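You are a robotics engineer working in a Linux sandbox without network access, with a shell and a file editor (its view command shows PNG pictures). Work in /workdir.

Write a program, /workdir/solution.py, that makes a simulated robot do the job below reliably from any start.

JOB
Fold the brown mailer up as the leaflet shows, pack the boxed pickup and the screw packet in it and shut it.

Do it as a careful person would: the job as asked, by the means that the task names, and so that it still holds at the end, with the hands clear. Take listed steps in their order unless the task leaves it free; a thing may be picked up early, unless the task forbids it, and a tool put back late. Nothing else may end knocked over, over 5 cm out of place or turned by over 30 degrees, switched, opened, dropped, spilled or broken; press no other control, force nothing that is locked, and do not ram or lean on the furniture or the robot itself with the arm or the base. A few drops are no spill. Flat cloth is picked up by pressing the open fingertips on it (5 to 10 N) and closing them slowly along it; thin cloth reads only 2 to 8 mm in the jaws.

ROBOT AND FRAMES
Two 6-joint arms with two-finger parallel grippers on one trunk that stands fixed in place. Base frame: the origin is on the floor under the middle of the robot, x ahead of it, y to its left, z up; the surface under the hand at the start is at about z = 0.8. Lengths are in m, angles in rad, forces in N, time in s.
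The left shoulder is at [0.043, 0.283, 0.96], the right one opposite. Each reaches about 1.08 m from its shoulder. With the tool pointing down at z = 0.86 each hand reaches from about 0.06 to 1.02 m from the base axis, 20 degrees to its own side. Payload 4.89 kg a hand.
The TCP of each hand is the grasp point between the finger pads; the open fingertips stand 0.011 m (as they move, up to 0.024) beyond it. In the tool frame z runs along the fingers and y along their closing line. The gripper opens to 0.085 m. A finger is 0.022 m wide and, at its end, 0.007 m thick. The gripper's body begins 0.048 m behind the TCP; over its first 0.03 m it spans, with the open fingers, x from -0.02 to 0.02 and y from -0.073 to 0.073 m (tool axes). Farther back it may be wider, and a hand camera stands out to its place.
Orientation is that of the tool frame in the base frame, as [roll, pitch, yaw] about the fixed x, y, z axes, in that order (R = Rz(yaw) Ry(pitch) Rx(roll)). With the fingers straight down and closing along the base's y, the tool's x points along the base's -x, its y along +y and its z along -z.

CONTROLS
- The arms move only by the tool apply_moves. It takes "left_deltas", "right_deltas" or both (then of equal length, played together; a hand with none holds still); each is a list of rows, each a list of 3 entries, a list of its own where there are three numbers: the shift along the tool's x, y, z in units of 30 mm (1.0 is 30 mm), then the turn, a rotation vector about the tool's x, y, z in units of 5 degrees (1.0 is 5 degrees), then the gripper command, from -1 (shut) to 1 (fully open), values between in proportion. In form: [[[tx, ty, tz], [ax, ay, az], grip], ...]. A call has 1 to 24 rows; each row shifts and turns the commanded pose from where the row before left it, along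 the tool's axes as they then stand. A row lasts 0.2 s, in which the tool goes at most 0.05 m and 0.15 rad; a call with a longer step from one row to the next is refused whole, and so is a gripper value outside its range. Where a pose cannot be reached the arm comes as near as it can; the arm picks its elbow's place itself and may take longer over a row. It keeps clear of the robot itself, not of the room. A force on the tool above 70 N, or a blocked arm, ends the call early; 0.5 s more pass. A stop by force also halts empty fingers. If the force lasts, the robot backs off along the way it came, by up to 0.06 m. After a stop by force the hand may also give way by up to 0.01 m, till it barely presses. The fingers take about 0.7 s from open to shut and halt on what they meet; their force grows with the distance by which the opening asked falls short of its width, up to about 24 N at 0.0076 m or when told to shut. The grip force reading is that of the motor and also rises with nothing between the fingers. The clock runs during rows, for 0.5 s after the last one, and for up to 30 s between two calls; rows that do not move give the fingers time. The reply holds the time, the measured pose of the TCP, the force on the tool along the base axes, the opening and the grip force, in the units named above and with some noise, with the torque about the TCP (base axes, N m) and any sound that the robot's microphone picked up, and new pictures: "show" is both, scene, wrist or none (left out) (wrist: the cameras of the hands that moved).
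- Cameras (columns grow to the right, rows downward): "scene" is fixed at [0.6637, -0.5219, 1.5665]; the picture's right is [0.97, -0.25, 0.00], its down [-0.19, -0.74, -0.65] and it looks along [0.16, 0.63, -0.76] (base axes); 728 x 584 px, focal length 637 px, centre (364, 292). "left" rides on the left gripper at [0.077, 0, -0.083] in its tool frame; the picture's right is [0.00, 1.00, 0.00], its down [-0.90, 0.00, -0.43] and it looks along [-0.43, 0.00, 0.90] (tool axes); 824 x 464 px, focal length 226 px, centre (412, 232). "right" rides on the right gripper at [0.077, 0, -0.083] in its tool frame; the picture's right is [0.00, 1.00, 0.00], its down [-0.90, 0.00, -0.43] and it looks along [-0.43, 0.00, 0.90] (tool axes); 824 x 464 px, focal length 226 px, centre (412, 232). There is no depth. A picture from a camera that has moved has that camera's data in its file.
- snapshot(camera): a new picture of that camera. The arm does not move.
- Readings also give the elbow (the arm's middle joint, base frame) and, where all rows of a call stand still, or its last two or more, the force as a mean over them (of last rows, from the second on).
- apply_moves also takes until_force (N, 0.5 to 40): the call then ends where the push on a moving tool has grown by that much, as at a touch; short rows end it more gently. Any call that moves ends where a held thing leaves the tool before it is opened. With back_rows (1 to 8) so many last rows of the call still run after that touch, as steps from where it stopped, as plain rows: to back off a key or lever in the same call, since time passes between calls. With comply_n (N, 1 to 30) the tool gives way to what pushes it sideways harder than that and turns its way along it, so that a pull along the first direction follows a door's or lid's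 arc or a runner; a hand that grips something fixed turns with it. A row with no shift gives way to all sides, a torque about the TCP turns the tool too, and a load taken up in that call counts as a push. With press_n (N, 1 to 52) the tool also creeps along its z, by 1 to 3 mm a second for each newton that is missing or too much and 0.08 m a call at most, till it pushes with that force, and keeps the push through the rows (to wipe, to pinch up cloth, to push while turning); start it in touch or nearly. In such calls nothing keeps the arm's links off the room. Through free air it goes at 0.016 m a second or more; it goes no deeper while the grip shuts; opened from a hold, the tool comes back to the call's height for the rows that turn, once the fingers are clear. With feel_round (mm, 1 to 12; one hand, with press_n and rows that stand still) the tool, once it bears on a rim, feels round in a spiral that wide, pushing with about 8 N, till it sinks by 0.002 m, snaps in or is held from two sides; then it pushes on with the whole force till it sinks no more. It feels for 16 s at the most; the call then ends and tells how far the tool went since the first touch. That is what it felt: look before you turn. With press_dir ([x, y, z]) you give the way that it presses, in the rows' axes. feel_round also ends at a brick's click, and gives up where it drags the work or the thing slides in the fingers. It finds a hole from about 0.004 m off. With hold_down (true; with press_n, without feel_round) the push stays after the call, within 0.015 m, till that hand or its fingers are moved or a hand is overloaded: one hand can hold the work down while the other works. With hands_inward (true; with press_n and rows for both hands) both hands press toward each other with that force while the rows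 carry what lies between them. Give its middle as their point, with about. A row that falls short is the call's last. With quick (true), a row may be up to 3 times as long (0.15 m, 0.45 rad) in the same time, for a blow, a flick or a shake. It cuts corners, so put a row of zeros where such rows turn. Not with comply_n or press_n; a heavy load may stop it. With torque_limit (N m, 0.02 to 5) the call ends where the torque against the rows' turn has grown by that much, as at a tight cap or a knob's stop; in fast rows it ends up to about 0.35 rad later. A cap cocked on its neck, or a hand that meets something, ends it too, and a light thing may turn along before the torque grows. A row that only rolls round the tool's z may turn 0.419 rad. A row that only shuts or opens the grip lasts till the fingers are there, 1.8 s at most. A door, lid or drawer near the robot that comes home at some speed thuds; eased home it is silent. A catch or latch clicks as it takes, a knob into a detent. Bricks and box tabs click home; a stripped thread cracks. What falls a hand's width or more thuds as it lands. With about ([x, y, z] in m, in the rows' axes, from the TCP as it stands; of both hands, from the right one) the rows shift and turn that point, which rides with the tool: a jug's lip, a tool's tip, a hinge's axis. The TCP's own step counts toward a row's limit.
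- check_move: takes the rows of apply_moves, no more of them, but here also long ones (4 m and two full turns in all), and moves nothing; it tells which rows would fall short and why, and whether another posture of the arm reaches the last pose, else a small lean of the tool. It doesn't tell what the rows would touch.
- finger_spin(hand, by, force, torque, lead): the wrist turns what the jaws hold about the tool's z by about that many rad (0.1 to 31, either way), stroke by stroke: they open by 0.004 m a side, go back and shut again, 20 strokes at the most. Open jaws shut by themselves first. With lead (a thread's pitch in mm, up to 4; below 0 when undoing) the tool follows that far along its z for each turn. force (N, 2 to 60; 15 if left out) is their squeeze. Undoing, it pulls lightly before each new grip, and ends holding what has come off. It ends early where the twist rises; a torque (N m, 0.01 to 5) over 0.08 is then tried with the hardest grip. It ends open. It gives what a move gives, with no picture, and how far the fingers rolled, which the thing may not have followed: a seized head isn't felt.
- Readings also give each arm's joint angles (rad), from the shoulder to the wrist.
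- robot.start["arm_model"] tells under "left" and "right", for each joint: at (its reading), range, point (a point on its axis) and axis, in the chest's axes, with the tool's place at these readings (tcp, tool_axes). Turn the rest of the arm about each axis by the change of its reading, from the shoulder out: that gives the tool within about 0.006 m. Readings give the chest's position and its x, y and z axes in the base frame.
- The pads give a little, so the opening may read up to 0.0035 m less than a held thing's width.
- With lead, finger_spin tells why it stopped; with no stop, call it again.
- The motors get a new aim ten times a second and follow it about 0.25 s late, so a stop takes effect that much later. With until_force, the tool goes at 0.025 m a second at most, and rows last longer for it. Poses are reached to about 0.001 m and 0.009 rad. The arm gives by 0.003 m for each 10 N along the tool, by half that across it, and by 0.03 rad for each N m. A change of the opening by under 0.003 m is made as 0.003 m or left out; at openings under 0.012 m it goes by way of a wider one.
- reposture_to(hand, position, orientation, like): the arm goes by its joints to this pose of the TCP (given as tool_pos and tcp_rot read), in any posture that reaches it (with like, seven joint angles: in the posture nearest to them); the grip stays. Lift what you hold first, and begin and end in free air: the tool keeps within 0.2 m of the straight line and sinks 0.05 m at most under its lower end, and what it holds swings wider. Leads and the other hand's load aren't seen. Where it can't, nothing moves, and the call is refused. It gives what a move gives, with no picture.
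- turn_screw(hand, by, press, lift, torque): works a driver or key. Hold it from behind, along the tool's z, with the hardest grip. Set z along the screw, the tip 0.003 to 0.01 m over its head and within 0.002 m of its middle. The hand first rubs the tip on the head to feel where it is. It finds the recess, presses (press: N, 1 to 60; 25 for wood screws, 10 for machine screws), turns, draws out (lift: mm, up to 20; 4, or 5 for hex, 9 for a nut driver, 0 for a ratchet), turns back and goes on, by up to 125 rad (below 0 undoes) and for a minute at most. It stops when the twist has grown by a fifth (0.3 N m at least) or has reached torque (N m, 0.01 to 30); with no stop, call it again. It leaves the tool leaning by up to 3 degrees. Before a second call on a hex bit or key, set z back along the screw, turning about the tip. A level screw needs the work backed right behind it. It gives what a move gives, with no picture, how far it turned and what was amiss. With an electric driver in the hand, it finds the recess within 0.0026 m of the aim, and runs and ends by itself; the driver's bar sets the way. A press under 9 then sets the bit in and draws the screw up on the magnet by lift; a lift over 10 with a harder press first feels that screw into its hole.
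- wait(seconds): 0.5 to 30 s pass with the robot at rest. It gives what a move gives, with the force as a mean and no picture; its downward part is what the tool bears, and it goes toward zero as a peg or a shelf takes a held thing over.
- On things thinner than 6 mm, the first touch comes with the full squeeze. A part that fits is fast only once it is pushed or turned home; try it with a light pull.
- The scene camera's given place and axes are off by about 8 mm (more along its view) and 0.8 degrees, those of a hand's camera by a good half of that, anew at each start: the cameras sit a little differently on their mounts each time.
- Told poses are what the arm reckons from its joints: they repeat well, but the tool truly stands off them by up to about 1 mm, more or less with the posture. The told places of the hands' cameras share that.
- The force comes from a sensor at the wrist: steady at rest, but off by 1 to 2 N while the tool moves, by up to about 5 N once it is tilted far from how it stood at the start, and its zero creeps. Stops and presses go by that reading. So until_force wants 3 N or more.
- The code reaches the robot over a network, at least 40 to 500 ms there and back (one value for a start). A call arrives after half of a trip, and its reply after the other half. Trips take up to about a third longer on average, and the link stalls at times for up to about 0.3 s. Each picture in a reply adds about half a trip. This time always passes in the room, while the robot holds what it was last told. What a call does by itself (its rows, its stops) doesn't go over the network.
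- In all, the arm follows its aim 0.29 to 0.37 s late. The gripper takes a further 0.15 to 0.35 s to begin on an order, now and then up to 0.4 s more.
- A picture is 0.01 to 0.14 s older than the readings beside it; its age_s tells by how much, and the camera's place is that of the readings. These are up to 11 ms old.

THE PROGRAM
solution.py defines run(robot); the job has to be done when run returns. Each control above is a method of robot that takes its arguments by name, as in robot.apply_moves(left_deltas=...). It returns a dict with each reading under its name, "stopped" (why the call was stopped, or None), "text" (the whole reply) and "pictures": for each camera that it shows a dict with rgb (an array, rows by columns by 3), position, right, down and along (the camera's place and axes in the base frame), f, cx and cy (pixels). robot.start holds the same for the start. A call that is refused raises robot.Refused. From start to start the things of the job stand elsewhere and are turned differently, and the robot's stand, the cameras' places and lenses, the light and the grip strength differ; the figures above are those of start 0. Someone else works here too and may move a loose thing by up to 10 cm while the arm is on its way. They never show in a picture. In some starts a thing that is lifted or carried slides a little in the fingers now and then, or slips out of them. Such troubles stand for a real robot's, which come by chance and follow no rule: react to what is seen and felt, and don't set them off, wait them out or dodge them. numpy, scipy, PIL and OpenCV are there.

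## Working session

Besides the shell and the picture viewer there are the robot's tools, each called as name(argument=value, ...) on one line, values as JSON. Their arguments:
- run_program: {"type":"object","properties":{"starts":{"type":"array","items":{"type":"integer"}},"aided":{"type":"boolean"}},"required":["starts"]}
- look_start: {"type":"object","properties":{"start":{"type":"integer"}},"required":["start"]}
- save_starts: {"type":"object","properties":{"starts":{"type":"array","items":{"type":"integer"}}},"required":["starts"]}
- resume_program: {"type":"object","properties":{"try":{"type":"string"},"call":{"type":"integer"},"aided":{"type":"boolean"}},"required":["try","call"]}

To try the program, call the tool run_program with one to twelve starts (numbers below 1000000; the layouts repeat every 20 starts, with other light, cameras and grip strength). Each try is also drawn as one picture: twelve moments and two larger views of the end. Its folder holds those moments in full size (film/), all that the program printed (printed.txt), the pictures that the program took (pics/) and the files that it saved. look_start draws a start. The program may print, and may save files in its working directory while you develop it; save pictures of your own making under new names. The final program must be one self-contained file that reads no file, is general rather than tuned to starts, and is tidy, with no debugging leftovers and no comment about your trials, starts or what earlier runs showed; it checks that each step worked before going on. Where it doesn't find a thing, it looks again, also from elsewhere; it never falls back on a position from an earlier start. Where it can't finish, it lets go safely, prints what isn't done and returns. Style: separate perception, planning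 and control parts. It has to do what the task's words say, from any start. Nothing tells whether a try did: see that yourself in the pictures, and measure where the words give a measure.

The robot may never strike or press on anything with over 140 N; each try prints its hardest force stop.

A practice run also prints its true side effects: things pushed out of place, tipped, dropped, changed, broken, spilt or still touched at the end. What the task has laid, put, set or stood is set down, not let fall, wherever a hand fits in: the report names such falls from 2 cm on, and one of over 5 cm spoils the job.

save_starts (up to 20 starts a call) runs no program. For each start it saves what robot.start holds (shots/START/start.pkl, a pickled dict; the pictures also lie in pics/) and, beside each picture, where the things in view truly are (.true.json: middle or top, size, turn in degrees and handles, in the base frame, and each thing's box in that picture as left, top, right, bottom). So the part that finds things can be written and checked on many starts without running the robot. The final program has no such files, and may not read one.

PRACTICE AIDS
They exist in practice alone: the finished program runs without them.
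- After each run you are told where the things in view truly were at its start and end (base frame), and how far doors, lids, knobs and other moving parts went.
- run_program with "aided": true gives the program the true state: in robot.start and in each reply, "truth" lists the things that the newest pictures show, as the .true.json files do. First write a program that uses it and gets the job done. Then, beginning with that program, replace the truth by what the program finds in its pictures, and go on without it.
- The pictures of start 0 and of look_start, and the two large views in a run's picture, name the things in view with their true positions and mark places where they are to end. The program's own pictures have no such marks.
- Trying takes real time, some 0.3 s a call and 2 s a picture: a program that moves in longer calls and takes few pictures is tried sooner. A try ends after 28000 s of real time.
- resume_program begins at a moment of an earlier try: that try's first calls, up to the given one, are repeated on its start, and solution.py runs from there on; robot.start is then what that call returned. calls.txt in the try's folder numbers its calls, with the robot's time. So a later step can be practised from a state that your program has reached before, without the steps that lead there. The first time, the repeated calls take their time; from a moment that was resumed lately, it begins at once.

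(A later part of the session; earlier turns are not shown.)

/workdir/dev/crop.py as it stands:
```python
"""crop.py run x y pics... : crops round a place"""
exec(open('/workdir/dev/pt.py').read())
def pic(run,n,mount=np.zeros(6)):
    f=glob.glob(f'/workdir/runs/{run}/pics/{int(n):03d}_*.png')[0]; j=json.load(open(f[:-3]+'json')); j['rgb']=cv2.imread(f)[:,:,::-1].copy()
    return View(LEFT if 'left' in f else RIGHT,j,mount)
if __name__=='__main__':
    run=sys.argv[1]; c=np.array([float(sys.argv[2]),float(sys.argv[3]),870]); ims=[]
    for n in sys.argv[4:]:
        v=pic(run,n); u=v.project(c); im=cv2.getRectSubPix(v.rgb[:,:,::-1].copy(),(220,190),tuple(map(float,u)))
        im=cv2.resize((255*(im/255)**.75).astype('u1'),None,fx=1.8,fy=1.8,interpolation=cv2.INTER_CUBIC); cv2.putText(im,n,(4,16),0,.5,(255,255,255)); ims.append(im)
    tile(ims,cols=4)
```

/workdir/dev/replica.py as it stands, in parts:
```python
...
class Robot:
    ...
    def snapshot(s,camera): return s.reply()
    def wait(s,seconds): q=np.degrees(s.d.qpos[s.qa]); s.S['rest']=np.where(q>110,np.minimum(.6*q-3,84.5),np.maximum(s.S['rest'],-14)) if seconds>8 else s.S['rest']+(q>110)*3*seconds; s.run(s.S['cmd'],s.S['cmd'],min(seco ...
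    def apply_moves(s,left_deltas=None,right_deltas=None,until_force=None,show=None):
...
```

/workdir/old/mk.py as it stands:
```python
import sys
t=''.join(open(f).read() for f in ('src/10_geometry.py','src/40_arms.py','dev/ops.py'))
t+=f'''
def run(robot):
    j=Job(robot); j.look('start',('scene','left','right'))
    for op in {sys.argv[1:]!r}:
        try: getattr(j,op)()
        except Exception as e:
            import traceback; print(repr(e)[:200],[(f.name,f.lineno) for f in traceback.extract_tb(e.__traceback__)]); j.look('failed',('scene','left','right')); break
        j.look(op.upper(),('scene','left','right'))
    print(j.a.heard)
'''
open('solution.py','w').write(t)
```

```bash
cd /workdir && cat src/30_perception.py
```

```text
# ---------------------------------------------------------------------------
# Perception. The card is nearly the colour of the bench, so the mailer is found
# by laying a model of its edges over the pictures of both hand cameras.
# ---------------------------------------------------------------------------

DIRECTIONS = 16


def edge_filters():
    """For each direction of a line, a filter for steps across it and one for thin stripes."""
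    x, y = np.meshgrid(np.arange(-8, 9), np.arange(-8, 9))
    filters = []
    for angle in np.arange(DIRECTIONS) * np.pi / DIRECTIONS:
        along = (x * np.cos(angle) + y * np.sin(angle)) / 3.5
        across = (y * np.cos(angle) - x * np.sin(angle)) / 1.4
        bell = np.exp(-(along ** 2 + across ** 2) / 2)
        pair = [bell * (wave - np.average(wave, weights=bell))
                for wave in (np.sin(1.1 * across), np.cos(1.1 * across))]
        filters.append([(kernel / np.linalg.norm(kernel)).astype(np.float32) for kernel in pair])
    return filters


class View:
    """A picture of a hand camera. `mount` corrects its told place: a shift, then a turn."""

    FILTERS = edge_filters()

    def __init__(self, side, picture, mount):
        self.side, self.rgb = side, np.asarray(picture["rgb"], np.uint8)
        self.focal, self.centre = picture["f"], np.array([picture["cx"], picture["cy"]]) - 0.5
        self.told = (1000 * np.array(picture["position"], float),
                     np.array([picture[key] for key in ("right", "down", "along")], float).T)
        self.remount(mount)
        value = self.rgb.max(axis=2)
        dark = cv2.erode((value < 0.42 * np.percentile(value, 70)).astype(np.uint8), np.ones((7, 7)))
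        self.blind = cv2.dilate(dark, np.ones((13, 13)), borderType=cv2.BORDER_CONSTANT, borderValue=1) > 0

    def remount(self, mount):
        position, axes = self.told
        self.position, self.axes = position + axes @ mount[:3], axes @ turn(mount[3:], 1)

    @cached_property
    def edges(self):
        """How clearly, from 0 to 1, a line of each direction runs through each pixel."""
        red, green, blue = cv2.split(np.log(self.rgb.astype(np.float32) + 8))
        shades = cv2.merge([(red + green + blue) / 3, blue - (red + green) / 2])
        energy = np.sqrt([sum(cv2.filter2D(shades, -1, kernel) ** 2 for kernel in pair).sum(axis=2)
                          for pair in self.FILTERS])
        usual = np.median(energy[:, ::4, ::4][:, ~self.blind[::4, ::4]])
        around = cv2.GaussianBlur(energy.mean(axis=0), (0, 0), 4)
        return energy / (energy + 2.5 * usual + around) * ~self.blind

    @cached_property
    def tint(self):
        """Redness, blueness and brightness, taken against those of the bench."""
        red, green, blue = cv2.split(np.log(self.rgb.astype(np.float32) + 8))
        tint = cv2.merge([red - green, blue - green, green])
        return tint - np.median(tint[~self.blind], axis=0)

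    def patches(self, item):
        return cv2.inRange(self.tint, *zip(item.redness, item.blueness, (-1.15, 4)))

    def project(self, points):
        local = (points - self.position) @ self.axes
        return self.centre + self.focal * local[..., :2] / np.maximum(local[..., 2:], 1e-3)

    def on_level(self, pixels, height):
        flat = (np.asarray(pixels, float) - self.centre) / self.focal
        rays = flat @ self.axes[:, :2].T + self.axes[:, 2]
        return self.position + rays * (height - self.position[2]) / np.minimum(rays[..., 2:], -1e-3)

    def _inside(self, pixels):
        return np.clip(pixels, 0, np.array(self.blind.shape[::-1]) - 1.51)

    def sees(self, pixels):
        index = np.rint(self._inside(pixels)).astype(int)
        return ~self.blind[index[..., 1], index[..., 0]]

    def lines(self, points, tangents):
        pixels = self.project(points)
        return pixels, self.project(points + tangents) - pixels

    def edge_at(self, pixels, runs):
        layer = np.rint(np.arctan2(runs[..., 1], runs[..., 0]) * DIRECTIONS / np.pi).astype(int) % DIRECTIONS
        (du, dv), (u, v) = np.modf(np.moveaxis(self._inside(pixels), -1, 0))
        u, v, edges = u.astype(int), v.astype(int), self.edges
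        return ((edges[layer, v, u] * (1 - du) + edges[layer, v, u + 1] * du) * (1 - dv)
                + (edges[layer, v + 1, u] * (1 - du) + edges[layer, v + 1, u + 1] * du) * dv)


class Wireframe:
    """Points along the cut edges, creases and slots of the mailer, and where folding puts them."""

    SPACING = 7.0

    def __init__(self):
        self.names = list(PANELS)
        lines = [(0, (x, -9), (x, 9)) for x in (-81.2, 81.2)]
        self.borders = np.tile([0.0, 0.0, 1.0], (len(PANELS), 8, 1))
        for index, panel in enumerate(PANELS.values()):
            outline = np.array(panel.outline, float)
            for corner, (a, b) in enumerate(zip(outline, np.roll(outline, -1, axis=0))):
                lines.append((index, a, b))
                border = np.cross([*a, 1], [*b, 1])
                self.borders[index, corner] = border * np.sign(border @ [*outline.mean(axis=0), 1])
        samples = []
        for index, a, b in lines:
            a, run = np.append(a, CARD / 2), np.append(np.subtract(b, a), 0)
            count = max(1, round(np.linalg.norm(run) / self.SPACING))
            for point in a + np.outer((np.arange(count) + 0.5) / count, run):
                samples.append((index, point, run / np.linalg.norm(run), self._neighbour(index, point)))
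        self.panel, self.points, self.tangents, self.neighbour = map(np.array, zip(*samples))

    def _neighbour(self, index, point):
        """The panel beyond the crease that the point lies on, or -1 on a cut edge."""
        for other, panel in enumerate(PANELS.values()):
            hinged = self.names[index] == panel.parent or PANELS[self.names[index]].parent == self.names[other]
            if hinged and cv2.pointPolygonTest(np.float32(panel.outline), point[:2].tolist(), True) > -0.1:
                return other
        return -1

    def folded(self, mailer):
        """For each panel, the turn and the shift that take it from the flat blank to its place."""
        placed = {"floor": (mailer.frame.axes, mailer.frame.origin)}
        for name, angle in mailer.folds.items():
            panel = PANELS[name]
            axes, shift = placed[panel.parent]
            spin = np.outer(Z, panel.flat) - np.outer(panel.flat, Z)
            bent = axes @ (np.eye(3) + np.sin(np.radians(angle)) * spin
                           + (1 - np.cos(np.radians(angle))) * spin @ spin)
            placed[name] = bent, shift + (axes - bent) @ (panel.flat * panel.hinge + Z * CARD / 2)
        return [np.array(part) for part in zip(*placed.values())]

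    def edges(self, folded, eye):
        """Points and tangents; a crease shows on that face of the card which is turned to the eye."""
        axes, shifts = folded[0][self.panel], folded[1][self.panel]
        points, normals = np.einsum("nij,nj->ni", axes, self.points) + shifts, axes[:, :, 2]
        facing = np.sign(np.sum((eye - points) * normals, axis=1)) * (self.neighbour >= 0)
        return points + normals * facing[:, None] * CARD / 2, np.einsum("nij,nj->ni", axes, self.tangents)

    def showing(self, folded, eye, points):
        """How much each point should show: not at all if hidden, little on a crease that is flat."""
        axes, shifts = folded
        ends, start = (points - shifts[:, None]) @ axes, (eye - shifts[:, None]) @ axes
        crosses = (ends[..., 2] * np.sign(start[..., 2])) < -0.5
        hits = ends + (start - ends) * ends[..., 2:] / (ends[..., 2:] - start[..., 2:] + 1e-9)
        hits[..., 2] = 1
        hidden = (crosses & (hits @ self.borders.transpose(0, 2, 1) > 0).all(axis=2)).any(axis=0)
        bend = 1 - np.sum(axes[self.panel, :, 2] * axes[self.neighbour, :, 2], axis=1)
        return np.where(self.neighbour < 0, 1.0, np.clip(2 * bend, 0, 0.7)) * ~hidden


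WIREFRAME = Wireframe()


def support(mailer, views):
    """How well the pictures bear out the model's edges: in sum, and as a mean."""
    folded, strengths, weights = WIREFRAME.folded(mailer), [], []
    for view in views:
        points, tangents = WIREFRAME.edges(folded, view.position)
        pixels, runs = view.lines(points, tangents)
        strengths.append(view.edge_at(pixels, runs))
        weights.append(WIREFRAME.showing(folded, view.position, points) * view.sees(pixels)
                       * np.minimum(np.linalg.norm(runs, axis=1), 1))
    total, weight = np.sum(np.multiply(strengths, weights)), np.sum(weights)
    return total - 0.38 * weight, total / max(weight, 40)


def settle(model, spreads, views, reaches):
    """The numbers for which `model(numbers)` lies best on the nearest edges in the pictures."""
    numbers = np.zeros(len(spreads))
    for reach in reaches:
        folded, targets = WIREFRAME.folded(model(numbers)), []
        offsets = np.arange(-reach, reach + 0.1, 0.25)
        for view in views:
            points, tangents = WIREFRAME.edges(folded, view.position)
            pixels, runs = view.lines(points, tangents)
            normals = runs[:, ::-1] * (1, -1) / (np.linalg.norm(runs, axis=1, keepdims=True) + 1e-9)
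            profile = view.edge_at(pixels + offsets[:, None, None] * normals, runs)
            nearest = np.argmax(gaussian_filter1d(profile, 2, axis=0) - 0.05 * (offsets[:, None] / reach) ** 2, axis=0)
            weights = (WIREFRAME.showing(folded, view.position, points) * (abs(offsets[nearest]) < reach)
                       * np.clip(profile.max(axis=0) - 0.35, 0, 0.3))
            targets.append((pixels + offsets[nearest, None] * normals, normals, np.sqrt(weights)))

        def misfits(trial):
            folded = WIREFRAME.folded(model(trial))
            parts = [trial / spreads]
            for view, (pixels, normals, weights) in zip(views, targets):
                gap = np.sum((view.project(WIREFRAME.edges(folded, view.position)[0]) - pixels) * normals, axis=1)
                parts.append(2 * weights * gap / (1 + (3 * gap / reach) ** 2) ** 0.35)
            return np.concatenate(parts)

        numbers = least_squares(misfits, numbers, x_scale=spreads, max_nfev=6).x
    return numbers


def search_places(mailer, views, reach, most_twist):
    """The two likeliest places of the mailer within `reach` of where it was, judged by its level edges."""
    cell, folded = 2.5, WIREFRAME.folded(mailer)
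    points, tangents = WIREFRAME.edges(folded, views[0].position)
    showing = np.array([WIREFRAME.showing(folded, view.position, points) > 0.5 for view in views])
    used = np.flatnonzero(showing.any(axis=0) & (abs(tangents[:, 2]) < 0.2))
    arms = points[used] - mailer.frame.origin
    steps, margin = int(reach / cell), int(np.linalg.norm(arms[:, :2], axis=1).max() / cell) + 2
    axis = np.arange(-steps - margin, steps + margin + 1) * cell
    grid = mailer.frame.origin + axis[:, None, None] * X + axis[None, :, None] * Y

    @lru_cache(maxsize=None)
    def evidence(height, heading, seen_by):
        total = np.zeros(grid.shape[:2], np.float32)
        for view in compress(views, seen_by):
            pixels, runs = view.lines(grid + height * Z, turn(Z, heading)[:, 0])
            total += (view.edge_at(pixels, runs) - 0.25) * view.sees(pixels)
        return total

    found = []
    for twist in range(-most_twist, most_twist + 1, 2):
        votes = np.zeros((2 * steps + 1,) * 2, np.float32)
        for index, (x, y, z) in zip(used, arms @ turn(Z, twist).T):
            heading = np.degrees(np.arctan2(tangents[index, 1], tangents[index, 0])) + twist
            layer = evidence(2 * round(z / 2), round(heading / 10) * 10 % 180, tuple(showing[:, index]))
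            votes += layer[margin + round(x / cell):, margin + round(y / cell):][:len(votes), :len(votes)]
        best = np.unravel_index(votes.argmax(), votes.shape)
        found.append((votes[best], twist, grid[best[0] + margin, best[1] + margin]))
    places = []
    for _, twist, origin in sorted(found, key=lambda entry: -entry[0]):
        frame = Frame(origin, wrapped(mailer.frame.yaw + twist))
        if not any(frame.near(other, 12, 6) for other in places):
            places.append(frame)
    return [mailer._replace(frame=frame) for frame in places[:2]]


def fit_mailer(mailer, views, loose=()):
    def model(change):
        folds = {name: mailer.folds[name] + by for name, by in zip(loose, change[3:])}
        return refolded(mailer, folds)._replace(frame=mailer.frame.moved(*change[:3]))

    return model(settle(model, np.array([8, 8, 4] + [6] * len(loose)), views, (4, 2.5, 1.5)))


def scan_folds(mailer, views, loose):
    """Swing each loose panel through its range; it takes clear edges to move one far."""
    for name, (low, high) in loose.items():
        angles = np.arange(low, high, 2.0)
        doubt = 1.5 * len(views) * np.minimum(((angles - mailer.folds[name]) / 25) ** 2, 1)
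        trials = [refolded(mailer, {name: angle}) for angle in angles]
        mailer = trials[np.argmax([support(trial, views)[0] for trial in trials] - doubt)]
    return mailer


def find_mailer(guesses, views, reach, twist, loose=()):
    """Of several guesses at its folds, the mailer that the pictures bear out best."""
    fits = [fit_mailer(place, views) for guess in guesses for place in search_places(guess, views, reach, twist)]
    if loose:
        fits = [fit_mailer(scan_folds(fit, views, loose), views, loose) for fit in fits]
    return max(fits, key=lambda fit: support(fit, views)[0])


def shows(mailer, views):
    return support(mailer, views)[1] > 0.5


def track_mailer(before, hoped, views):
    """The mailer after a step that may or may not have done what was hoped, or None."""
    worked = [name for name in FLAT if hoped.folds[name] != before.folds[name]]
    guesses = [hoped] + [refolded(hoped, side_folds(side, SPRUNG))
                         for side in HAND if f"{HAND[side]} wall top" in worked]
    guesses += [before] if worked or not before.frame.near(hoped.frame, 20, 5) else []
    swaying = [name for name in ("front wall", "back wall", "lid", "tuck flap") if abs(hoped.folds[name]) > 10]
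    loose = {name: np.sort([before.folds[name], hoped.folds[name]]) + (-22, 18)
             for name in FLAT if name in worked + swaying}
    for reach, twist in ((45, 12), (160, 60)):
        found = find_mailer(guesses, views, reach, twist, loose)
        if shows(found, views):
            return found
    return None


def has_moved(mailer, view):
    here, best = fit_mailer(mailer, [view]), find_mailer([mailer], [view], 120, 30)
    return support(best, [view])[0] > max(support(here, [view])[0], 0) + 8 and not best.frame.near(mailer.frame, 9, 4)


def find_blank(views):
    """Before the cameras are calibrated their views don't agree, so each is searched alone."""
    guess = Mailer(Frame((680, 0, BENCH_HEIGHT), 0), FLAT)
    fits = [(find_mailer([guess], [view], 340, 180), view) for view in views]
    return max(fits, key=lambda fit: support(fit[0], fit[1:])[0])[0]


def right_way_round(blank, views):
    """But for its lid, the blank looks the same after half a turn."""
    turned = blank._replace(frame=Frame(blank.frame.origin, wrapped(blank.frame.yaw + 180)))
    return max(blank, turned, key=lambda guess: support(guess, views)[0])


def calibrate(blank, views):
    """The errors of the cameras' mounts, and the blank's place, on which all views of it agree."""
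    def model(numbers):
        for view in views:
            view.remount(numbers[:6] if view.side == LEFT else numbers[6:12])
        return blank._replace(frame=Frame(blank.frame.origin + numbers[12:15], blank.frame.yaw + numbers[15]))

    def pixels(mailers):
        return np.ravel([view.project(mailer.frame.to_base(WIREFRAME.points[WIREFRAME.panel == 0][::8]))
                         for mailer, view in zip(mailers, views)])

    spreads = np.array([5, 5, 5, 1, 1, 1] * 2 + [15, 15, 10, 4])
    seen = pixels([find_mailer([blank], [view], 45, 6) for view in views])
    rough = least_squares(lambda trial: np.append(trial / spreads, (pixels([model(trial)] * len(views)) - seen) / 4),
                          0 * spreads, x_scale=spreads, loss="soft_l1").x
    numbers = rough + settle(lambda change: model(rough + change), spreads, views, (6, 4, 3, 2, 1.5))
    return {LEFT: numbers[:6], RIGHT: numbers[6:12]}, model(numbers)


def find_bench(views, height):
    """The bench's front edge, or None: the one line before the robot that all views see at its height."""
    yaws, distances = np.arange(-120, -60, 0.4), np.arange(150, 560, 1.5)
    grid = distances[:, None, None] * Y + np.arange(-260, 261, 10)[:, None] * X
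    faintness = 0
    for view in views:
        clarity = []
        for yaw in yaws:
            frame = Frame(height * Z, yaw)
            pixels, runs = view.lines(frame.to_base(grid), frame.axes[:, 0])
            clarity.append((view.edge_at(pixels, runs).sum(axis=1) + 2) / (view.sees(pixels).sum(axis=1) + 8))
        faintness = faintness + 2 / (clarity + maximum_filter(clarity, 3)) / len(views)
    row, column = np.unravel_index(np.argmin(faintness), faintness.shape)
    return Frame(height * Z, yaws[row]).moved(y=distances[column]) if faintness.min() < 2.7 else None


def beyond_outline(item, frame, view, pixels):
    """How far each pixel lies outside the outline that the item would have at this place."""
    corners = np.array([(x, y, z) for x in (-0.5, 0.5) for y in (-0.5, 0.5) for z in (0, 1)]) * item.size
    sides = ConvexHull(view.project(frame.to_base(corners))).equations
    return (sides[:, :2] @ pixels.T + sides[:, 2:]).max(axis=0)


def fit_item(item, view, likeness, near):
    """How clearly the item stands out at the place near here that fits best, and that place."""
    size = view.focal * item.size[0] / np.linalg.norm(near - view.position)
    pixels = np.argwhere(np.ones_like(likeness))[:, ::-1]
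    pixels = pixels[np.linalg.norm(pixels - view.project(near), axis=1) < size]
    values = likeness[pixels[:, 1], pixels[:, 0]]

    def frame(place):
        return Frame(near + (*place[:2], 0), place[2])

    def misfit(place):
        return -values @ np.clip(0.5 - beyond_outline(item, frame(place), view, pixels) / 2, 0, 1)

    start = min((yaw * Z for yaw in range(0, 180, 10)), key=misfit)
    best = frame(minimize(misfit, start, method="Nelder-Mead",
                          options={"initial_simplex": start + 5 * np.eye(4, 3), "maxfev": 90}).x)
    outside = beyond_outline(item, best, view, pixels)
    within, around = values[outside < -0.5], values[(outside > 2) & (outside < 4 + size / 10)]
    return (within.sum() / (len(within) + 5) - np.maximum(around, 0).sum() / (len(around) + 5)), best


def spot_item(item, view, height):
    """A fit for each whole patch of the item's colour that is about its size and not far off."""
    coloured = cv2.morphologyEx(view.patches(item), cv2.MORPH_CLOSE, np.ones((3, 3)))
    unlike_bench = np.clip(10 * np.linalg.norm(view.tint * (1, 1, 0.2), axis=2) - 2.2, -1, 0.6)
    count, labels = cv2.connectedComponents(coloured)
    for label in np.setdiff1d(range(1, count), np.concatenate([labels[0], labels[-1], labels[:, 0], labels[:, -1]])):
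        pixels = np.argwhere(labels == label)[:, ::-1]
        near, *beside = view.on_level(pixels.mean(axis=0) + np.eye(3, 2, -1), height + item.size[2] / 2)
        share = len(pixels) * np.linalg.norm(np.cross(*(beside - near))) / (item.size[0] * item.size[1])
        if 0.25 < share < 2.5 and np.hypot(*near[:2]) < 1150 and np.linalg.norm(near - view.position) < 750:
            yield fit_item(item, view, np.where(coloured, 1.0, unlike_bench), np.array([*near[:2], height]))


def lies_in(item, box, view):
    """Whether the item's colour shows low down between the walls of the box."""
    pixels = np.argwhere(view.patches(item))[:, ::-1]
    points = box.from_base(view.on_level(pixels, box.origin[2] + 28))
    return np.all(abs(points[:, :2]) < (HALF_LENGTH, HALF_WIDTH), axis=1).sum() > 80


class Eyes:
    """Takes pictures with the hand cameras and keeps what is known of their mounts."""

    def __init__(self, robot):
        self.robot = robot
        self.mounts = {side: np.zeros(6) for side in HAND}

    def view(self, side):
        return View(side, self.robot.snapshot(camera=HAND[side])["pictures"][HAND[side]], self.mounts[side])

    def views(self):
        return [self.view(side) for side in HAND]
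```

```bash
cd /workdir && cat runs/060_start10916/printed.txt; tail -40 runs/060_start10916/calls.txt | cut -c1-250; ls runs/060_start10916/pics | tail -30; cat dev/aid.py; cat dev/mk.py; cat dev/t_mem.py
```

```text
While trying to pack the boxed pickup: the boxed pickup isn't between the fingers
While trying to pack the boxed pickup: the boxed pickup isn't between the fingers
While trying to pack the boxed pickup: the boxed pickup isn't between the fingers
While trying to pack the boxed pickup: the boxed pickup isn't between the fingers
Stopped: 4 attempts to pack the boxed pickup failed. Not done: pack the boxed pickup, pack the screw packet, fold the lid's right wing, fold the tuck flap, fold the lid's left wing, shut the lid.
440 1172.5 s snapshot
441 1174.7 s apply_moves
442 1175.1 s snapshot
443 1175.6 s snapshot
444 1191.8 s apply_moves
445 1192.1 s snapshot
446 1192.6 s check_move
447 1196.1 s apply_moves
448 1196.4 s snapshot
449 1198.2 s apply_moves
450 1198.4 s snapshot
451 1200.2 s apply_moves
452 1202.4 s apply_moves
453 1204.6 s apply_moves
454 1206.2 s apply_moves
455 1208.3 s apply_moves
456 1213.1 s apply_moves
457 1213.3 s snapshot
458 1213.7 s snapshot
459 1215.8 s apply_moves
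460 1216.1 s snapshot
461 1216.5 s snapshot
462 1224.1 s apply_moves
463 1224.4 s snapshot
464 1224.8 s check_move
465 1228.4 s apply_moves
466 1228.6 s snapshot
467 1230.4 s apply_moves
468 1230.7 s snapshot
469 1232.5 s apply_moves
470 1234.7 s apply_moves
471 1236.9 s apply_moves
472 1238.5 s apply_moves
473 1240.7 s apply_moves
474 1245.5 s apply_moves
475 1245.8 s snapshot
476 1246.3 s snapshot
477 1248.4 s apply_moves
478 1248.7 s snapshot
479 1249.1 s snapshot
494_left.json
494_left.png
497_left.json
497_left.png
500_left.json
500_left.png
502_left.json
502_left.png
509_right.json
509_right.png
510_left.json
510_left.png
512_right.json
512_right.png
513_left.json
513_left.png
515_left.json
515_left.png
518_left.json
518_left.png
520_left.json
520_left.png
527_right.json
527_right.png
528_left.json
528_left.png
530_right.json
530_right.png
531_left.json
531_left.png


import pickle,time
class Spy:
    def __init__(s,r): s.r=r; s.start=r.start; s.Refused=r.Refused; s.n=0; s.shots=[]; s.tag=''; s.T={t['name']:t for t in r.start.get('truth',[])}; s.new={}; s.real='chest position' in r.start; s.fmax=0; s.log=[]
    def __getattr__(s,k):
        f=getattr(s.r,k)
        def g(**kw):
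            o=f(**kw); s.n+=1
            if k=='apply_moves':
                s.fmax=max(s.fmax,*[np.linalg.norm(o[h+'_force']) for h in HAND.values()])
                s.log.append((s.n,s.tag,{a:b for a,b in o.items() if a not in('pictures','truth','text')}))
                for l in o['text'].splitlines():
                    if not re.match(r'(left|right)(_| joints)|time_s|chest|truth',l) and l.strip() and 'as much as was asked' not in l: s.said.append('#%d %s'%(s.n,'click' if 'click' in l else 'lost' if LOST in l else l[:100]))
            if k=='snapshot':
                new={t['name']:t for t in o.get('truth',[])}; s.T.update(new); s.new.update(new)
                if s.real:
                    p=dict(o['pictures'][kw['camera']]); p['rgb']=cv2.imencode('.png',p['rgb'][:,:,::-1],[16,1])[1]; j=s.job
                    s.shots.append(dict(n=s.n,tag=s.tag,camera=kw['camera'],picture=p,truth=new,mounts=j.eyes.mounts,guess=plain(j.mailer),before=plain(j.last_seen)))
            return o
        return g
def plain(m): return m and (m.frame.origin.tolist(),m.frame.yaw,{k:float(v) for k,v in m.folds.items()})
def short(n): return ''.join(w[0] for w in n.split())
def true_mailer(T,guess):
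    m=T.get('brown mailer'); f=Frame([m['centre'][0]*1000,m['centre'][1]*1000,800],m['yaw']) if m else guess.frame
    return Mailer(f,{n:T.get('brown mailer '+n,{'now':guess.folds[n] if guess else 0})['now'] for n in FLAT})
NAMES='survey hook front carry1 back1 back2 carry2 earsR earsL liftR sideR liftL sideL carry3 bend pack1 pack2 wingR tuck wingL shut'.split()
class DevJob(Job):
    def perceive(s): Job.look(s)
    def look(s):
        r=s.arms.robot; tag=r.tag; r.tag='after '+tag; r.new={}; old,hope=s.last_seen,s.mailer
        try: s.perceive()
        finally: r.tag=tag
        m=s.mailer; t=true_mailer(r.new,m)
        def off(l,a,b,lim): d=[*b.from_base(a.origin)[:2],wrapped(a.yaw-b.yaw)]; return [l+'(%.0f %.0f %.0f)'%tuple(d)] if np.abs(d).max()>lim else []
        print(tag,'#%d'%r.n,*off('d',m.frame,hope.frame,3),*off('ERR',m.frame,t.frame,2),*[f'{short(n)}={a:.0f}'+(f'/{t.folds[n]:.0f}' if abs(a-t.folds[n])>4 else '') for n,a in m.folds.items() if abs(a-old.folds[n])>3 or abs(a-t.folds[n])>16],*(['F%.0f'%r.fmax] if r.fmax>30 else []),*r.said,end='; '); r.said=[]; r.fmax=0
    def state(s): return dict(bench=(s.bench.origin.tolist(),s.bench.yaw),mailer=plain(s.mailer),told={h:(p.position.tolist(),p.axes.tolist(),float(p.opening)) for h,p in s.arms.told.items()},n=s.arms.robot.n,mounts={h:v.tolist() for h,v in s.eyes.mounts.items()},shoulders={h:v.tolist() for h,v in s.shoulders.items()})
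    def restore(s,S):
        s.bench=Frame(*S['bench']); s.level=800.; s.mailer=s.last_seen=Mailer(Frame(*S['mailer'][:2]),S['mailer'][2]); s.arms.robot.n=S['n']
        s.arms.told={h:Pose(np.array(p[0]),np.array(p[1]),p[2]) for h,p in S['told'].items()}; s.eyes.mounts={h:np.array(v) for h,v in S['mounts'].items()}; s.shoulders={h:np.array(v) for h,v in S['shoulders'].items()}
        if S.get('measured'): s.arms.told={h:p._replace(position=s.arms.measured(h).position) for h,p in s.arms.told.items()}
def dev_run(robot,first,last,state=None,kind=None,after=None):
    r=Spy(robot); r.said=[]; j=r.job=(kind or DevJob)(r); states={}
    if state: j.restore(state)
    for k in range(NAMES.index(first),NAMES.index(last)+1):
        n=r.tag=NAMES[k]
        try:
            if k: j.carry_out(list(j.steps())[k-1])
            else: j.survey(); print('edge %.0f yaw %.1f z %.1f'%(j.bench.origin@j.bench.axes[:,1],j.bench.yaw+90,j.level),'#%d'%r.n,end='; ')
            states[n]=j.state()
            if after: after(n,j)
        except Exception as e:
            import traceback; print('FAILED',n,repr(e)[:200],[(f.name,f.lineno) for f in traceback.extract_tb(e.__traceback__)][1:],r.said); break
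    if r.real: pickle.dump(r.shots,open('shots.pkl','wb')); pickle.dump(states,open('states.pkl','wb')); pickle.dump(r.log,open('log.pkl','wb'))
"""mk.py first last [try] [+extra.py]  |  mk.py final"""
import sys,glob,pickle
a=sys.argv[1:]; t='\n\n'.join(open(f).read() for f in sorted(glob.glob('src/[1-5]*.py'))); S=None
if a!=['final']:
    t+=''.join(open(f).read() for f in ['dev/aid.py']+[x[1:] for x in a if x[0]=='+']); a=[x for x in a if x[0]!='+']
    if len(a)>2:
        g={}; exec(t,g); names=g['NAMES']; S=pickle.load(open(f'runs/{a[2]}/states.pkl','rb'))[names[names.index(a[0])-1]]; print('resume call',S['n'])
    t+=f'\ndef run(robot):\n    dev_run(robot,{a[0]!r},{a[1]!r},{S!r})\n'
open('solution.py','w').write(t)
import sys,resource; A=sys.argv[1:]; __name__='x'; exec(open('/workdir/dev/crop.py').read())
def mem(t): print(t,'%.0f MB %.1fs'%(resource.getrusage(0).ru_maxrss/1024,time.process_time()),end='; ')
run=A[0]; nums=sorted({int(os.path.basename(f)[:3]) for f in glob.glob(f'runs/{run}/pics/*.png')}); nums=[n for n in nums if n][:14]
mem('start'); V=[pic(run,n) for n in nums]; b=find_blank(V[4:6]); mem('blank'); M,b=calibrate(b,V[6:]); b=right_way_round(b,V[6:]); mem('cal'); [v.remount(M[v.side]) for v in V]; e=find_bench(V[:4],b.frame.origin[2]); mem('bench')
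print(V[0].edges.dtype,b.frame.origin,'%.2f'%b.frame.yaw,M[LEFT],M[RIGHT],'%.1f'%support(b,V[6:])[0],e.origin,e.yaw)
```

```bash
cd /workdir && cat src/35_planning.py src/20_mailer.py src/10_geometry.py
```

```text
# ---------------------------------------------------------------------------
# Planning. Paths are laid out for the right hand; a frame seen from the left
# side mirrors them. Card springs back about halfway, so folds go far past square.
# ---------------------------------------------------------------------------

HUB = (0.0, 30.0)
OVERHANG_PLACE, TURNING_PLACE = 68.0, 188.0
GRASP_HEIGHT = 6.0

# Stations of the hands for pictures: fingertips, attitude and opening.
SURVEY_STATIONS = (((190, 430, 290), (10, 10), 85), ((190, 560, 290), (10, 25), 85), ((190, 640, 280), (10, -20), 85))
CALIBRATION_STATIONS = (((195, 50, 195), (28, -5, -90), 0), ((90, 0, 130), (25, 0, 0), 0),
                        ((190, 0, 110), (25, 0, -170), 0), ((130, 40, 170), (15, 0, -90), 0))
ITEM_STATIONS = (((190, 700, 250), (0, -25), 85), ((330, 680, 250), (5, -20), 85), ((70, 720, 250), (10, -25), 85),
                 ((260, 560, 250), (10, -5), 85), ((130, 760, 250), (15, 0), 85))

Grasp = namedtuple("Grasp", "hover pose width laid")


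class Crease:
    """A hinge line: a point on it, the way its panel lies when flat and the way it folds."""

    def __init__(self, point, flat, folded):
        self.point, self.flat, self.folded = (np.array(v, float) for v in (point, flat, folded))

    def direction(self, angle):
        return self.flat * np.cos(np.radians(angle)) + self.folded * np.sin(np.radians(angle))

    def swing(self, angle):
        return turn(np.cross(self.flat, self.folded), angle)

    def at(self, angle, radius):
        return self.point + radius * self.direction(angle)

    def outside(self, angle, radius, gap=0.0):
        return self.at(angle, radius) - self.direction(angle + 90) * (CARD / 2 + gap)

    def behind(self, angle, radius, axes):
        """Where shut fingertips stand when they touch the panel's outer face."""
        across = np.abs(self.direction(angle + 90) @ axes)
        return self.outside(angle, radius, PAD_HALF_WIDTH * across[0] + PAD_THICKNESS * across[1])


SIDE_CREASE = Crease((HALF_LENGTH, 0, CARD / 2), X, Z)
LID_CREASE = Crease((0, HALF_WIDTH, WALL + CARD / 2), Z, -Y)


def wall_crease(end, x):
    return Crease((x, end * HALF_WIDTH, CARD / 2), end * Y, Z)


def wing_crease(lid):
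    return Crease(LID_CREASE.at(lid, 46) + 77 * X, X, LID_CREASE.direction(lid + 90))


def tuck_crease(lid):
    return Crease(LID_CREASE.at(lid, 89.5), LID_CREASE.direction(lid), LID_CREASE.direction(lid + 90))


def between(keys, step=6.0):
    """Rows of numbers from key to key, with the first number changing by `step` at most."""
    keys = np.array(keys, float)
    rows = [keys[0]]
    for a, b in zip(keys, keys[1:]):
        rows += list(np.linspace(a, b, 1 + max(1, int(np.ceil(abs(b[0] - a[0]) / step))))[1:])
    return rows


def sweep(frame, crease, keys):
    """Shut fingertips push a panel round. Keys: fold angle, radius and the hand's attitude."""
    return [frame.pose(crease.behind(angle, radius, attitude(*lean)), attitude(*lean))
            for angle, radius, *lean in between(keys)]


def raised(pose, by):
    return pose._replace(position=pose.position + Z * by)


def drawn_back(pose, by):
    return pose._replace(position=pose.position - pose.axes[:, 2] * by)


def lookout(frame):
    return frame.pose((195, 50, 195), attitude(28, -5, -90))


def look_stations(stand):
    """From before the mailer, or behind it where the robot is in the way; then from beside it."""
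    first = ((195, -60, 195), (28, -21), 0) if stand.origin[0] > 460 else ((195, 100, 195), (28, 11), 0)
    return first, ((195, 20, 195), (28, -5), 0)


def place_ahead(bench, inside):
    """The place straight before the robot that lies so far inside the bench's edge."""
    inward = bench.axes[:, 1]
    return Frame([(bench.origin @ inward + inside) / inward[0], 0, bench.origin[2]], bench.yaw)


def work_place(bench, distance, deepest):
    wanted = bench.from_base([distance, 0, bench.origin[2]])[1]
    return Frame(place_ahead(bench, np.clip(wanted, OVERHANG_PLACE + 12, deepest)).origin, -90)


def next_slide(blank, bench):
    """Where the hands take the blank next: clear of the other things, round, then to the edge."""
    hub, goal = blank.moved(*HUB), place_ahead(bench, OVERHANG_PLACE).moved(*HUB)
    twist = wrapped(goal.yaw - blank.yaw)
    off = goal.from_base(hub.origin)
    if abs(twist) < 3.5 and abs(off[0]) < 30 and abs(off[1]) < 5:
        return None
    if abs(twist) > 20:
        goal = place_ahead(bench, TURNING_PLACE)
        twist = np.clip(twist, -70, 70) if goal.from_base(hub.origin)[1] < 45 else 0.0
    return Frame(hub.origin, -90 - twist / 2), Frame(goal.origin, -90 + twist / 2)


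def slide_path(start, end, side):
    """The blank lags a little behind the fingertips that drag it, so they go farther."""
    frames = [Frame(start.origin + (end.origin - start.origin) * share,
                    start.yaw + (end.yaw - start.yaw) * share, side) for share in np.linspace(0, 1.09, 13)]
    return [frame.pose((88, 0, CARD), attitude()) for frame in frames]


def holding_pose(frame, x, y, lean):
    return frame.pose((x, y, CARD), attitude(*lean), at=(PAD_HALF_WIDTH, 0, 0))


def front_pinch(frame, angle, opening=0.0, lift=0.0, roll=0.0):
    tilt = turn(Y, roll)
    point = tilt @ wall_crease(FRONT, 35).at(angle, 30) + Z * lift
    return frame.pose(point, tilt @ attitude(22, angle - 90, 0), opening)


def hook_front_path(frame):
    """A finger's side takes the front wall by the edge that overhangs the bench."""
    crease, lean = wall_crease(FRONT, 40), (10, -25, -90)
    hook = [frame.pose(crease.at(angle, radius), attitude(*lean), at=(-PAD_HALF_WIDTH, 0, -16))
            for angle, radius in between([(0, 68), (1, 59), (50, 58)])]
    return hook + sweep(frame, crease, [(60, 45, *lean), (100, 48, *lean), (80, 48, *lean),
                                       (30, 54, *lean), (18, 72, *lean)])


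def crease_front_path(frame):
    return sweep(frame, wall_crease(FRONT, 40),
                 [(18, 72, 10, -25, -90), (30, 54, 10, -25, -90), (60, 48, 10, -25, -90), (110, 46, 15, -20, -90),
                  (140, 41, 15, -10, -90), (155, 41, 15, -10, -90)])


def lift_back_paths(frame):
    """The way in under the lid of the tilted blank, and from there up."""
    crease, axes = wall_crease(BACK, 52), turn(Z, 28) @ attitude(56, 0, -180)
    under = [frame.pose((105, 245, 24), axes), frame.pose((52, 212, 22), axes)]
    return under, [frame.pose(crease.behind(angle, 170, axes), axes) for angle, in between([(12,), (97,)])]


def stand_back_path(frame, x, back, goal):
    """A finger's side pushes the back wall up by the far edge of the tuck flap."""
    return [frame.pose(wall_crease(BACK, x).at(angle, radius), attitude(12, 0, -90), at=(12, 0, -20))
            for angle, radius in between([(back - 5, 212), (back - 2, 200), (goal, 200)])]


def crease_back_path(frame, back):
    return stand_back_path(frame, -40, back, 88) + sweep(
        frame, wall_crease(BACK, -40), [(100, 182, 12, 0, -90), (128, 182, 12, 15, -90), (131, 120, 12, 15, -90),
                                        (134, 46, 12, 15, -90), (152, 43, 12, 15, -90)])


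def ear_path(frame, end, wall):
    crease = Crease(wall_crease(end, 85).at(wall, 17), X, -end * Y)
    away = end == BACK
    start = frame.pose(crease.point + (22, end * 48, 0), attitude(48, 0, -90))
    return [start] + sweep(frame, crease,
                           [(-20, 31, 48, 0, -90), (30, 31, 48, -8 * away, -90), (60, 29, 42, -20 * away, -90),
                            (90, 27, 30, -24 * away, -90), (130, 29, 18, -20 * away, -90),
                            (166 + 4 * away, 31, 15, -4 - 12 * away, -90)])


def lift_side_paths(frame):
    """The way in under the side flap of the tilted mailer, and from there up."""
    under = [frame.pose((x, 0, z), attitude(58, 0, -180))
             for x, z in ((260, 130), (250, 40), (235, 26), (200, 26))]
    up = [frame.pose(SIDE_CREASE.at(angle, 125), attitude(lean, 0, -180), at=(12, 0, -22))
          for angle, lean in between([(22, 58), (40, 58), (55, 40)])]
    return under, up + sweep(frame, SIDE_CREASE, [(62, 105, 38, 0, -180), (96, 105, 38, 0, -180)])


def astride(frame, inner, height, opening):
    """Jaws over the side wall, with the inner finger's face at x = `inner`."""
    return frame.pose((inner + opening / 2, -4, CARD + height), attitude(0, -18, -90), opening)


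def roll_paths(frame):
    """One finger stands the side flap up and lays its end level; then both roll that down."""
    up = [frame.pose(SIDE_CREASE.at(angle, radius) - 9 * Y, attitude(lean, -18, -90), 70, at=(0, 50, -17))
          for angle, radius, lean in between([(28, 148, 25), (40, 126, 25), (85, 125, 0)])]
    top = Crease((85, 0, 61), Z, -X)
    over = [astride(frame, x + PAD_THICKNESS, z, 70)
            for x, _, z in (top.outside(angle, 50) for angle, in between([(10,), (88,)], 10))]
    return up + over, [astride(frame, *key) for key in ((42, 48, 80), (45, 32, 74), (53, 17, 57), (59, 11, 44))]


def roll_again_paths(frame):
    """The same for a flap that has sprung out curled; here the outer finger has to keep it up."""
    up = [frame.pose(SIDE_CREASE.outside(angle, radius) - 4 * Y, attitude(lean, -18, -90), gap, at=(0, -gap / 2, 0))
          for angle, radius, gap, lean in between([(30, 47, 85, 42), (60, 42, 80, 35), (88, 38, 62, 28)])]
    return up, [astride(frame, *key) for key in ((42, 33, 54), (47, 24, 52), (53, 17, 50), (59, 11, 44))]


def bend_lid_path(frame):
    crease = Crease(LID_CREASE.point + 40 * X, Z, Y)
    return sweep(frame, crease, [(-14, 125, 12, -25, -90), (30, 125, 12, -10, -90), (68, 122, 12, 0, -90)])


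def toward(place, shoulder):
    """A frame at the place, with y pointing away from the shoulder."""
    away = place.origin - shoulder
    return Frame(place.origin, np.degrees(np.arctan2(away[1], away[0])) - 90)


def plan_grasp(item, place, shoulder):
    """The camera stays on the robot's side of the hand, which leans back to reach far."""
    radial = toward(place, shoulder)
    quarter = min((k for k in range(4) if item.size[1 - k % 2] < 65),
                  key=lambda k: place.moved(yaw=90 * k).axes[:, 0] @ radial.axes[:, 1])
    width, frame = item.size[1 - quarter % 2], place.moved(yaw=90 * quarter)
    lean = np.interp(-radial.from_base(shoulder)[1], (740, 870), (-5, 15))
    axes = attitude(-lean * frame.axes[:, 0] @ radial.axes[:, 1], 0, 0)
    pose = frame.pose((0, 0, GRASP_HEIGHT), axes, width)._replace(opening=min(FULLY_OPEN, width + 26))
    return Grasp(pose._replace(position=pose.position + radial.axes @ (0, -40, 130)), pose, width,
                 turn(Z, -90 * (quarter % 2)) @ axes)


def draw_nearer_path(item, place, shoulder):
    radial = toward(place, shoulder)
    axes = attitude(0, -np.interp(-radial.from_base(shoulder)[1], (890, 1020), (15, 45)))
    return [radial.pose((0, y, item.size[2]), axes, at=(PAD_HALF_WIDTH, 0, 0)) for y in (0, -60)]


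def way_into_box(frame, grasp):
    """Round the lid and over the side wall, low, so that nothing can fall far."""
    return [frame.pose((x, y, z + GRASP_HEIGHT), grasp.laid, grasp.width)._replace(opening=grasp.width - 9)
            for x, y, z in ((240, 200, 42), (220, 0, 42), (160, 0, 76), (0, 0, 76), (0, 0, 0))]


def lid_pinch(frame, lid):
    return frame.pose(LID_CREASE.at(lid, 44) + 60 * X, attitude(68, -lid, -180), 60)


def wing_path(frame, lid):
    crease, axes = wing_crease(lid), attitude(68, -lid, -180)
    return [frame.pose(crease.behind(angle, radius, crease.swing(follow) @ axes), crease.swing(follow) @ axes)
            for angle, radius, follow in between([(-30, 42, 0), (64, 41, 0), (120, 39, 5), (167, 38, 24)], 8)]


def over_lid(backward):
    return attitude(20, backward, -180)


def tuck_path(frame, lid):
    crease = tuck_crease(lid)
    begin = [frame.pose(crease.at(angle, 52) + (-15, 12, -14), over_lid(5))
             for angle, in between([(-22,), (28,)], 8)]
    return begin + [frame.pose(crease.behind(angle, radius, over_lid(lean)) - 15 * X, over_lid(lean))
                    for angle, radius, lean in between([(38, 42, 5), (80, 41, 20), (134, 40, 10)])]


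def tuck_pinch(frame, lid, tuck):
    return frame.pose(tuck_crease(lid).at(tuck, 14) - 15 * X, over_lid(-lid - tuck), 50)


def shut_paths(frame, lid):
    """The open jaws cradle lid and tuck, swing them over the rim, and press the lid down."""
    def cradle(angle, tuck, rear, front):
        a, b = LID_CREASE.outside(angle, 89.5 - rear), tuck_crease(angle).outside(tuck, front)
        lean = -np.degrees(np.arctan2(a[2] - b[2], a[1] - b[1]))
        return frame.pose((a + b) / 2, over_lid(lean), np.linalg.norm(a - b), at=(0, 0, 4))

    catch = [frame.pose(tuck_crease(lid).outside(tuck, radius), over_lid(lean - lid), gap, at=(0, -gap / 2 - 1, 4))
             for tuck, radius, gap, lean in between([(56, 39, 70, 15), (90, 35, 62, 18), (120, 35, 48, 12)])]
    swing = [cradle(*key) for key in between([(lid, 133, 30, 39), (62, 133, 30, 39), (66, 123, 32, 33),
                                              (70, 107, 33, 21)], 3)]
    press = [frame.pose(LID_CREASE.outside(angle, 56), over_lid(lean), gap, at=(0, gap / 2, 4))
             for angle, gap, lean in between([(70, 38, -15), (74, 78, -15), (93, 78, -26)], 1.5)]
    return catch, swing, press


def backstop(frame):
    return frame.pose(wall_crease(BACK, 0).outside(90, 35, PAD_THICKNESS + 2), attitude(30, 30, 0))


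def press_home_path(frame, lid):
    return sweep(frame, LID_CREASE, [(lid - 10, 66, 0, -8, -90), (95, 66, 0, -8, -90)])
# ---------------------------------------------------------------------------
# The things of the job, in mm. The mailer's frame lies under the middle of its
# floor, with x along its length and y toward the lid.
# ---------------------------------------------------------------------------

FRONT, BACK = -1, 1
END = {FRONT: "front", BACK: "back"}
HALF_LENGTH, HALF_WIDTH, WALL = 88.0, 46.5, 59.0

Panel = namedtuple("Panel", "parent hinge flat outline")
Mailer = namedtuple("Mailer", "frame folds")
Item = namedtuple("Item", "name size redness blueness hand")

PICKUP = Item("boxed pickup", (92.0, 36.0, 18.0), (-4.0, -0.5), (-0.1, 0.45), LEFT)
SCREWS = Item("screw packet", (60.0, 40.0, 16.0), (-0.25, 0.35), (-4.0, -0.48), RIGHT)


def rectangle(x0, x1, y0, y1):
    return [(x0, y0), (x1, y0), (x1, y1), (x0, y1)]


def cut_blank():
    """The panels of the flat blank; each follows the one that it is hinged to."""
    rim, nose = HALF_WIDTH + WALL, 195.0
    tuck = [(72.5, nose), (72, 228), (67, 241), (55, 247)]
    ear = np.array([(85, 49.5), (123, 49.5), (127, 54), (127, 87), (103, 102), (85, 103.5)])
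    wing = [(77, 107.5), (89, 110), (102, 118), (115, 130), (127, 146), (127, 171), (77, 189.5)]
    panels = {
        "floor": Panel(None, 0.0, Y, rectangle(-HALF_LENGTH, HALF_LENGTH, -HALF_WIDTH, HALF_WIDTH)),
        "front wall": Panel("floor", HALF_WIDTH, -Y, rectangle(-85, 85, -rim, -HALF_WIDTH)),
        "back wall": Panel("floor", HALF_WIDTH, Y, rectangle(-85, 85, HALF_WIDTH, rim)),
        "lid": Panel("back wall", rim, Y, rectangle(-77, 77, rim, nose)),
        "tuck flap": Panel("lid", nose, Y, tuck + [(-x, y) for x, y in tuck[::-1]])}
    for side, hand in HAND.items():
        for name, parent, hinge, outline in (
                ("front ear", "front wall", 85.0, ear * (1, -1)),
                ("back ear", "back wall", 85.0, ear),
                ("outer wall", "floor", HALF_LENGTH, rectangle(HALF_LENGTH, 147.2, -47.5, 47.5)),
                ("wall top", hand + " outer wall", 147.2, rectangle(147.2, 154, -44, 44)),
                ("inner wall", hand + " wall top", 154.0, [(154, -44), (211.5, -41), (211.5, 41), (154, 44)]),
                ("lid wing", "lid", 77.0, wing)):
            panels[f"{hand} {name}"] = Panel(parent, hinge, side * X, np.multiply(outline, (side, 1)))
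    return panels


PANELS = cut_blank()
FLAT = {name: 0.0 for name, panel in PANELS.items() if panel.parent}
LOCKED, SPRUNG = (89.5, 82.0, 97.5), (51.0, 42.0, 66.0)


def refolded(mailer, folds):
    return mailer._replace(folds={**mailer.folds, **folds})


def side_folds(side, angles):
    return {f"{HAND[side]} {name}": angle for name, angle in zip(("outer wall", "wall top", "inner wall"), angles)}
"""Fold the brown mailer, pack the boxed pickup and the screw packet in it, and shut it.

Lengths are in mm and angles in degrees throughout.
"""
import re
from collections import namedtuple
from contextlib import suppress
from functools import cached_property, lru_cache, partial
from itertools import compress

import cv2
import numpy as np
from scipy.ndimage import gaussian_filter1d, maximum_filter
from scipy.optimize import least_squares, minimize
from scipy.spatial import ConvexHull
from scipy.spatial.transform import Rotation

# ---------------------------------------------------------------------------
# Geometry
# ---------------------------------------------------------------------------

RIGHT, LEFT = 1, -1
HAND = {RIGHT: "right", LEFT: "left"}
X, Y, Z = np.eye(3)

BENCH_HEIGHT = 800.0
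CARD = 3.0
PAD_HALF_WIDTH = 11.0
PAD_THICKNESS = 7.5
FULLY_OPEN = 85.0

Pose = namedtuple("Pose", "position axes opening")


def turn(axis, degrees):
    return Rotation.from_rotvec(np.asarray(axis, float) * np.radians(degrees)).as_matrix()


def wrapped(degrees):
    return (degrees + 180) % 360 - 180


def tip_reach(opening):
    """How far the fingertips stand beyond the TCP; they swing on a link as they close."""
    return np.sqrt(57.5 ** 2 - (opening / 2 - 5.7) ** 2) - 33.0


def attitude(outward=0.0, backward=0.0, camera=-90.0):
    """Tool axes: fingers down, camera toward a heading, then leant to +x and to +y."""
    upright = turn(Z, camera) @ np.diag([1.0, -1.0, -1.0])
    return turn(X, -backward) @ turn(Y, outward) @ upright


class Frame:
    """A level frame on the bench. Seen from the left side, its x is mirrored."""

    def __init__(self, origin, yaw, side=RIGHT):
        self.origin, self.yaw, self.side = np.array(origin, float), float(yaw), side
        self.axes = turn(Z, yaw) @ np.diag([side, 1.0, 1.0])

    def seen_from(self, side):
        return Frame(self.origin, self.yaw, side)

    def moved(self, x=0.0, y=0.0, yaw=0.0):
        return Frame(self.to_base((x, y, 0)), self.yaw + yaw, self.side)

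    def near(self, other, mm, degrees):
        return np.linalg.norm(self.origin - other.origin) < mm and abs(wrapped(self.yaw - other.yaw)) < degrees

    def alike(self, other, mm, degrees):
        """Near, for a thing that looks the same after half a turn."""
        return self.near(other, mm, degrees) or self.near(other.moved(yaw=180), mm, degrees)

    def to_base(self, points):
        return self.origin + np.asarray(points, float) @ self.axes.T

    def from_base(self, points):
        return (np.asarray(points, float) - self.origin) @ self.axes

    def pose(self, point, axes, opening=0.0, at=(0, 0, 0)):
        """The pose that brings `at` (tool axes, from between the fingertips) to the point."""
        tcp = np.asarray(point, float) - axes @ (np.asarray(at, float) + Z * tip_reach(opening))
        return Pose(self.to_base(tcp), self.axes @ axes @ np.diag([1.0, self.side, 1.0]), opening)
```

```bash
cd /workdir && cat > solution.py <<'E'
def run(robot):
    def show(t,o): print(t,o['time_s'],o['left_width'],o['left_finger_force'],o['left_force'],o['left_tool_pos'],o.get('stopped'))
    def g(mm,n=3): return robot.apply_moves(left_deltas=[[[0,0,0],[0,0,0],2*mm/85-1]]*n)
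    show('start',robot.start)
    show('27',g(27)); robot.snapshot(camera='left')
    show('wait',robot.wait(seconds=2.0))
    show('18',g(18)); robot.snapshot(camera='left')
    show('62',g(62))
    show('33',g(33))
    show('30',g(30))
    show('27',g(27))
    show('62',g(62))
E
```

```text
(no output)
```

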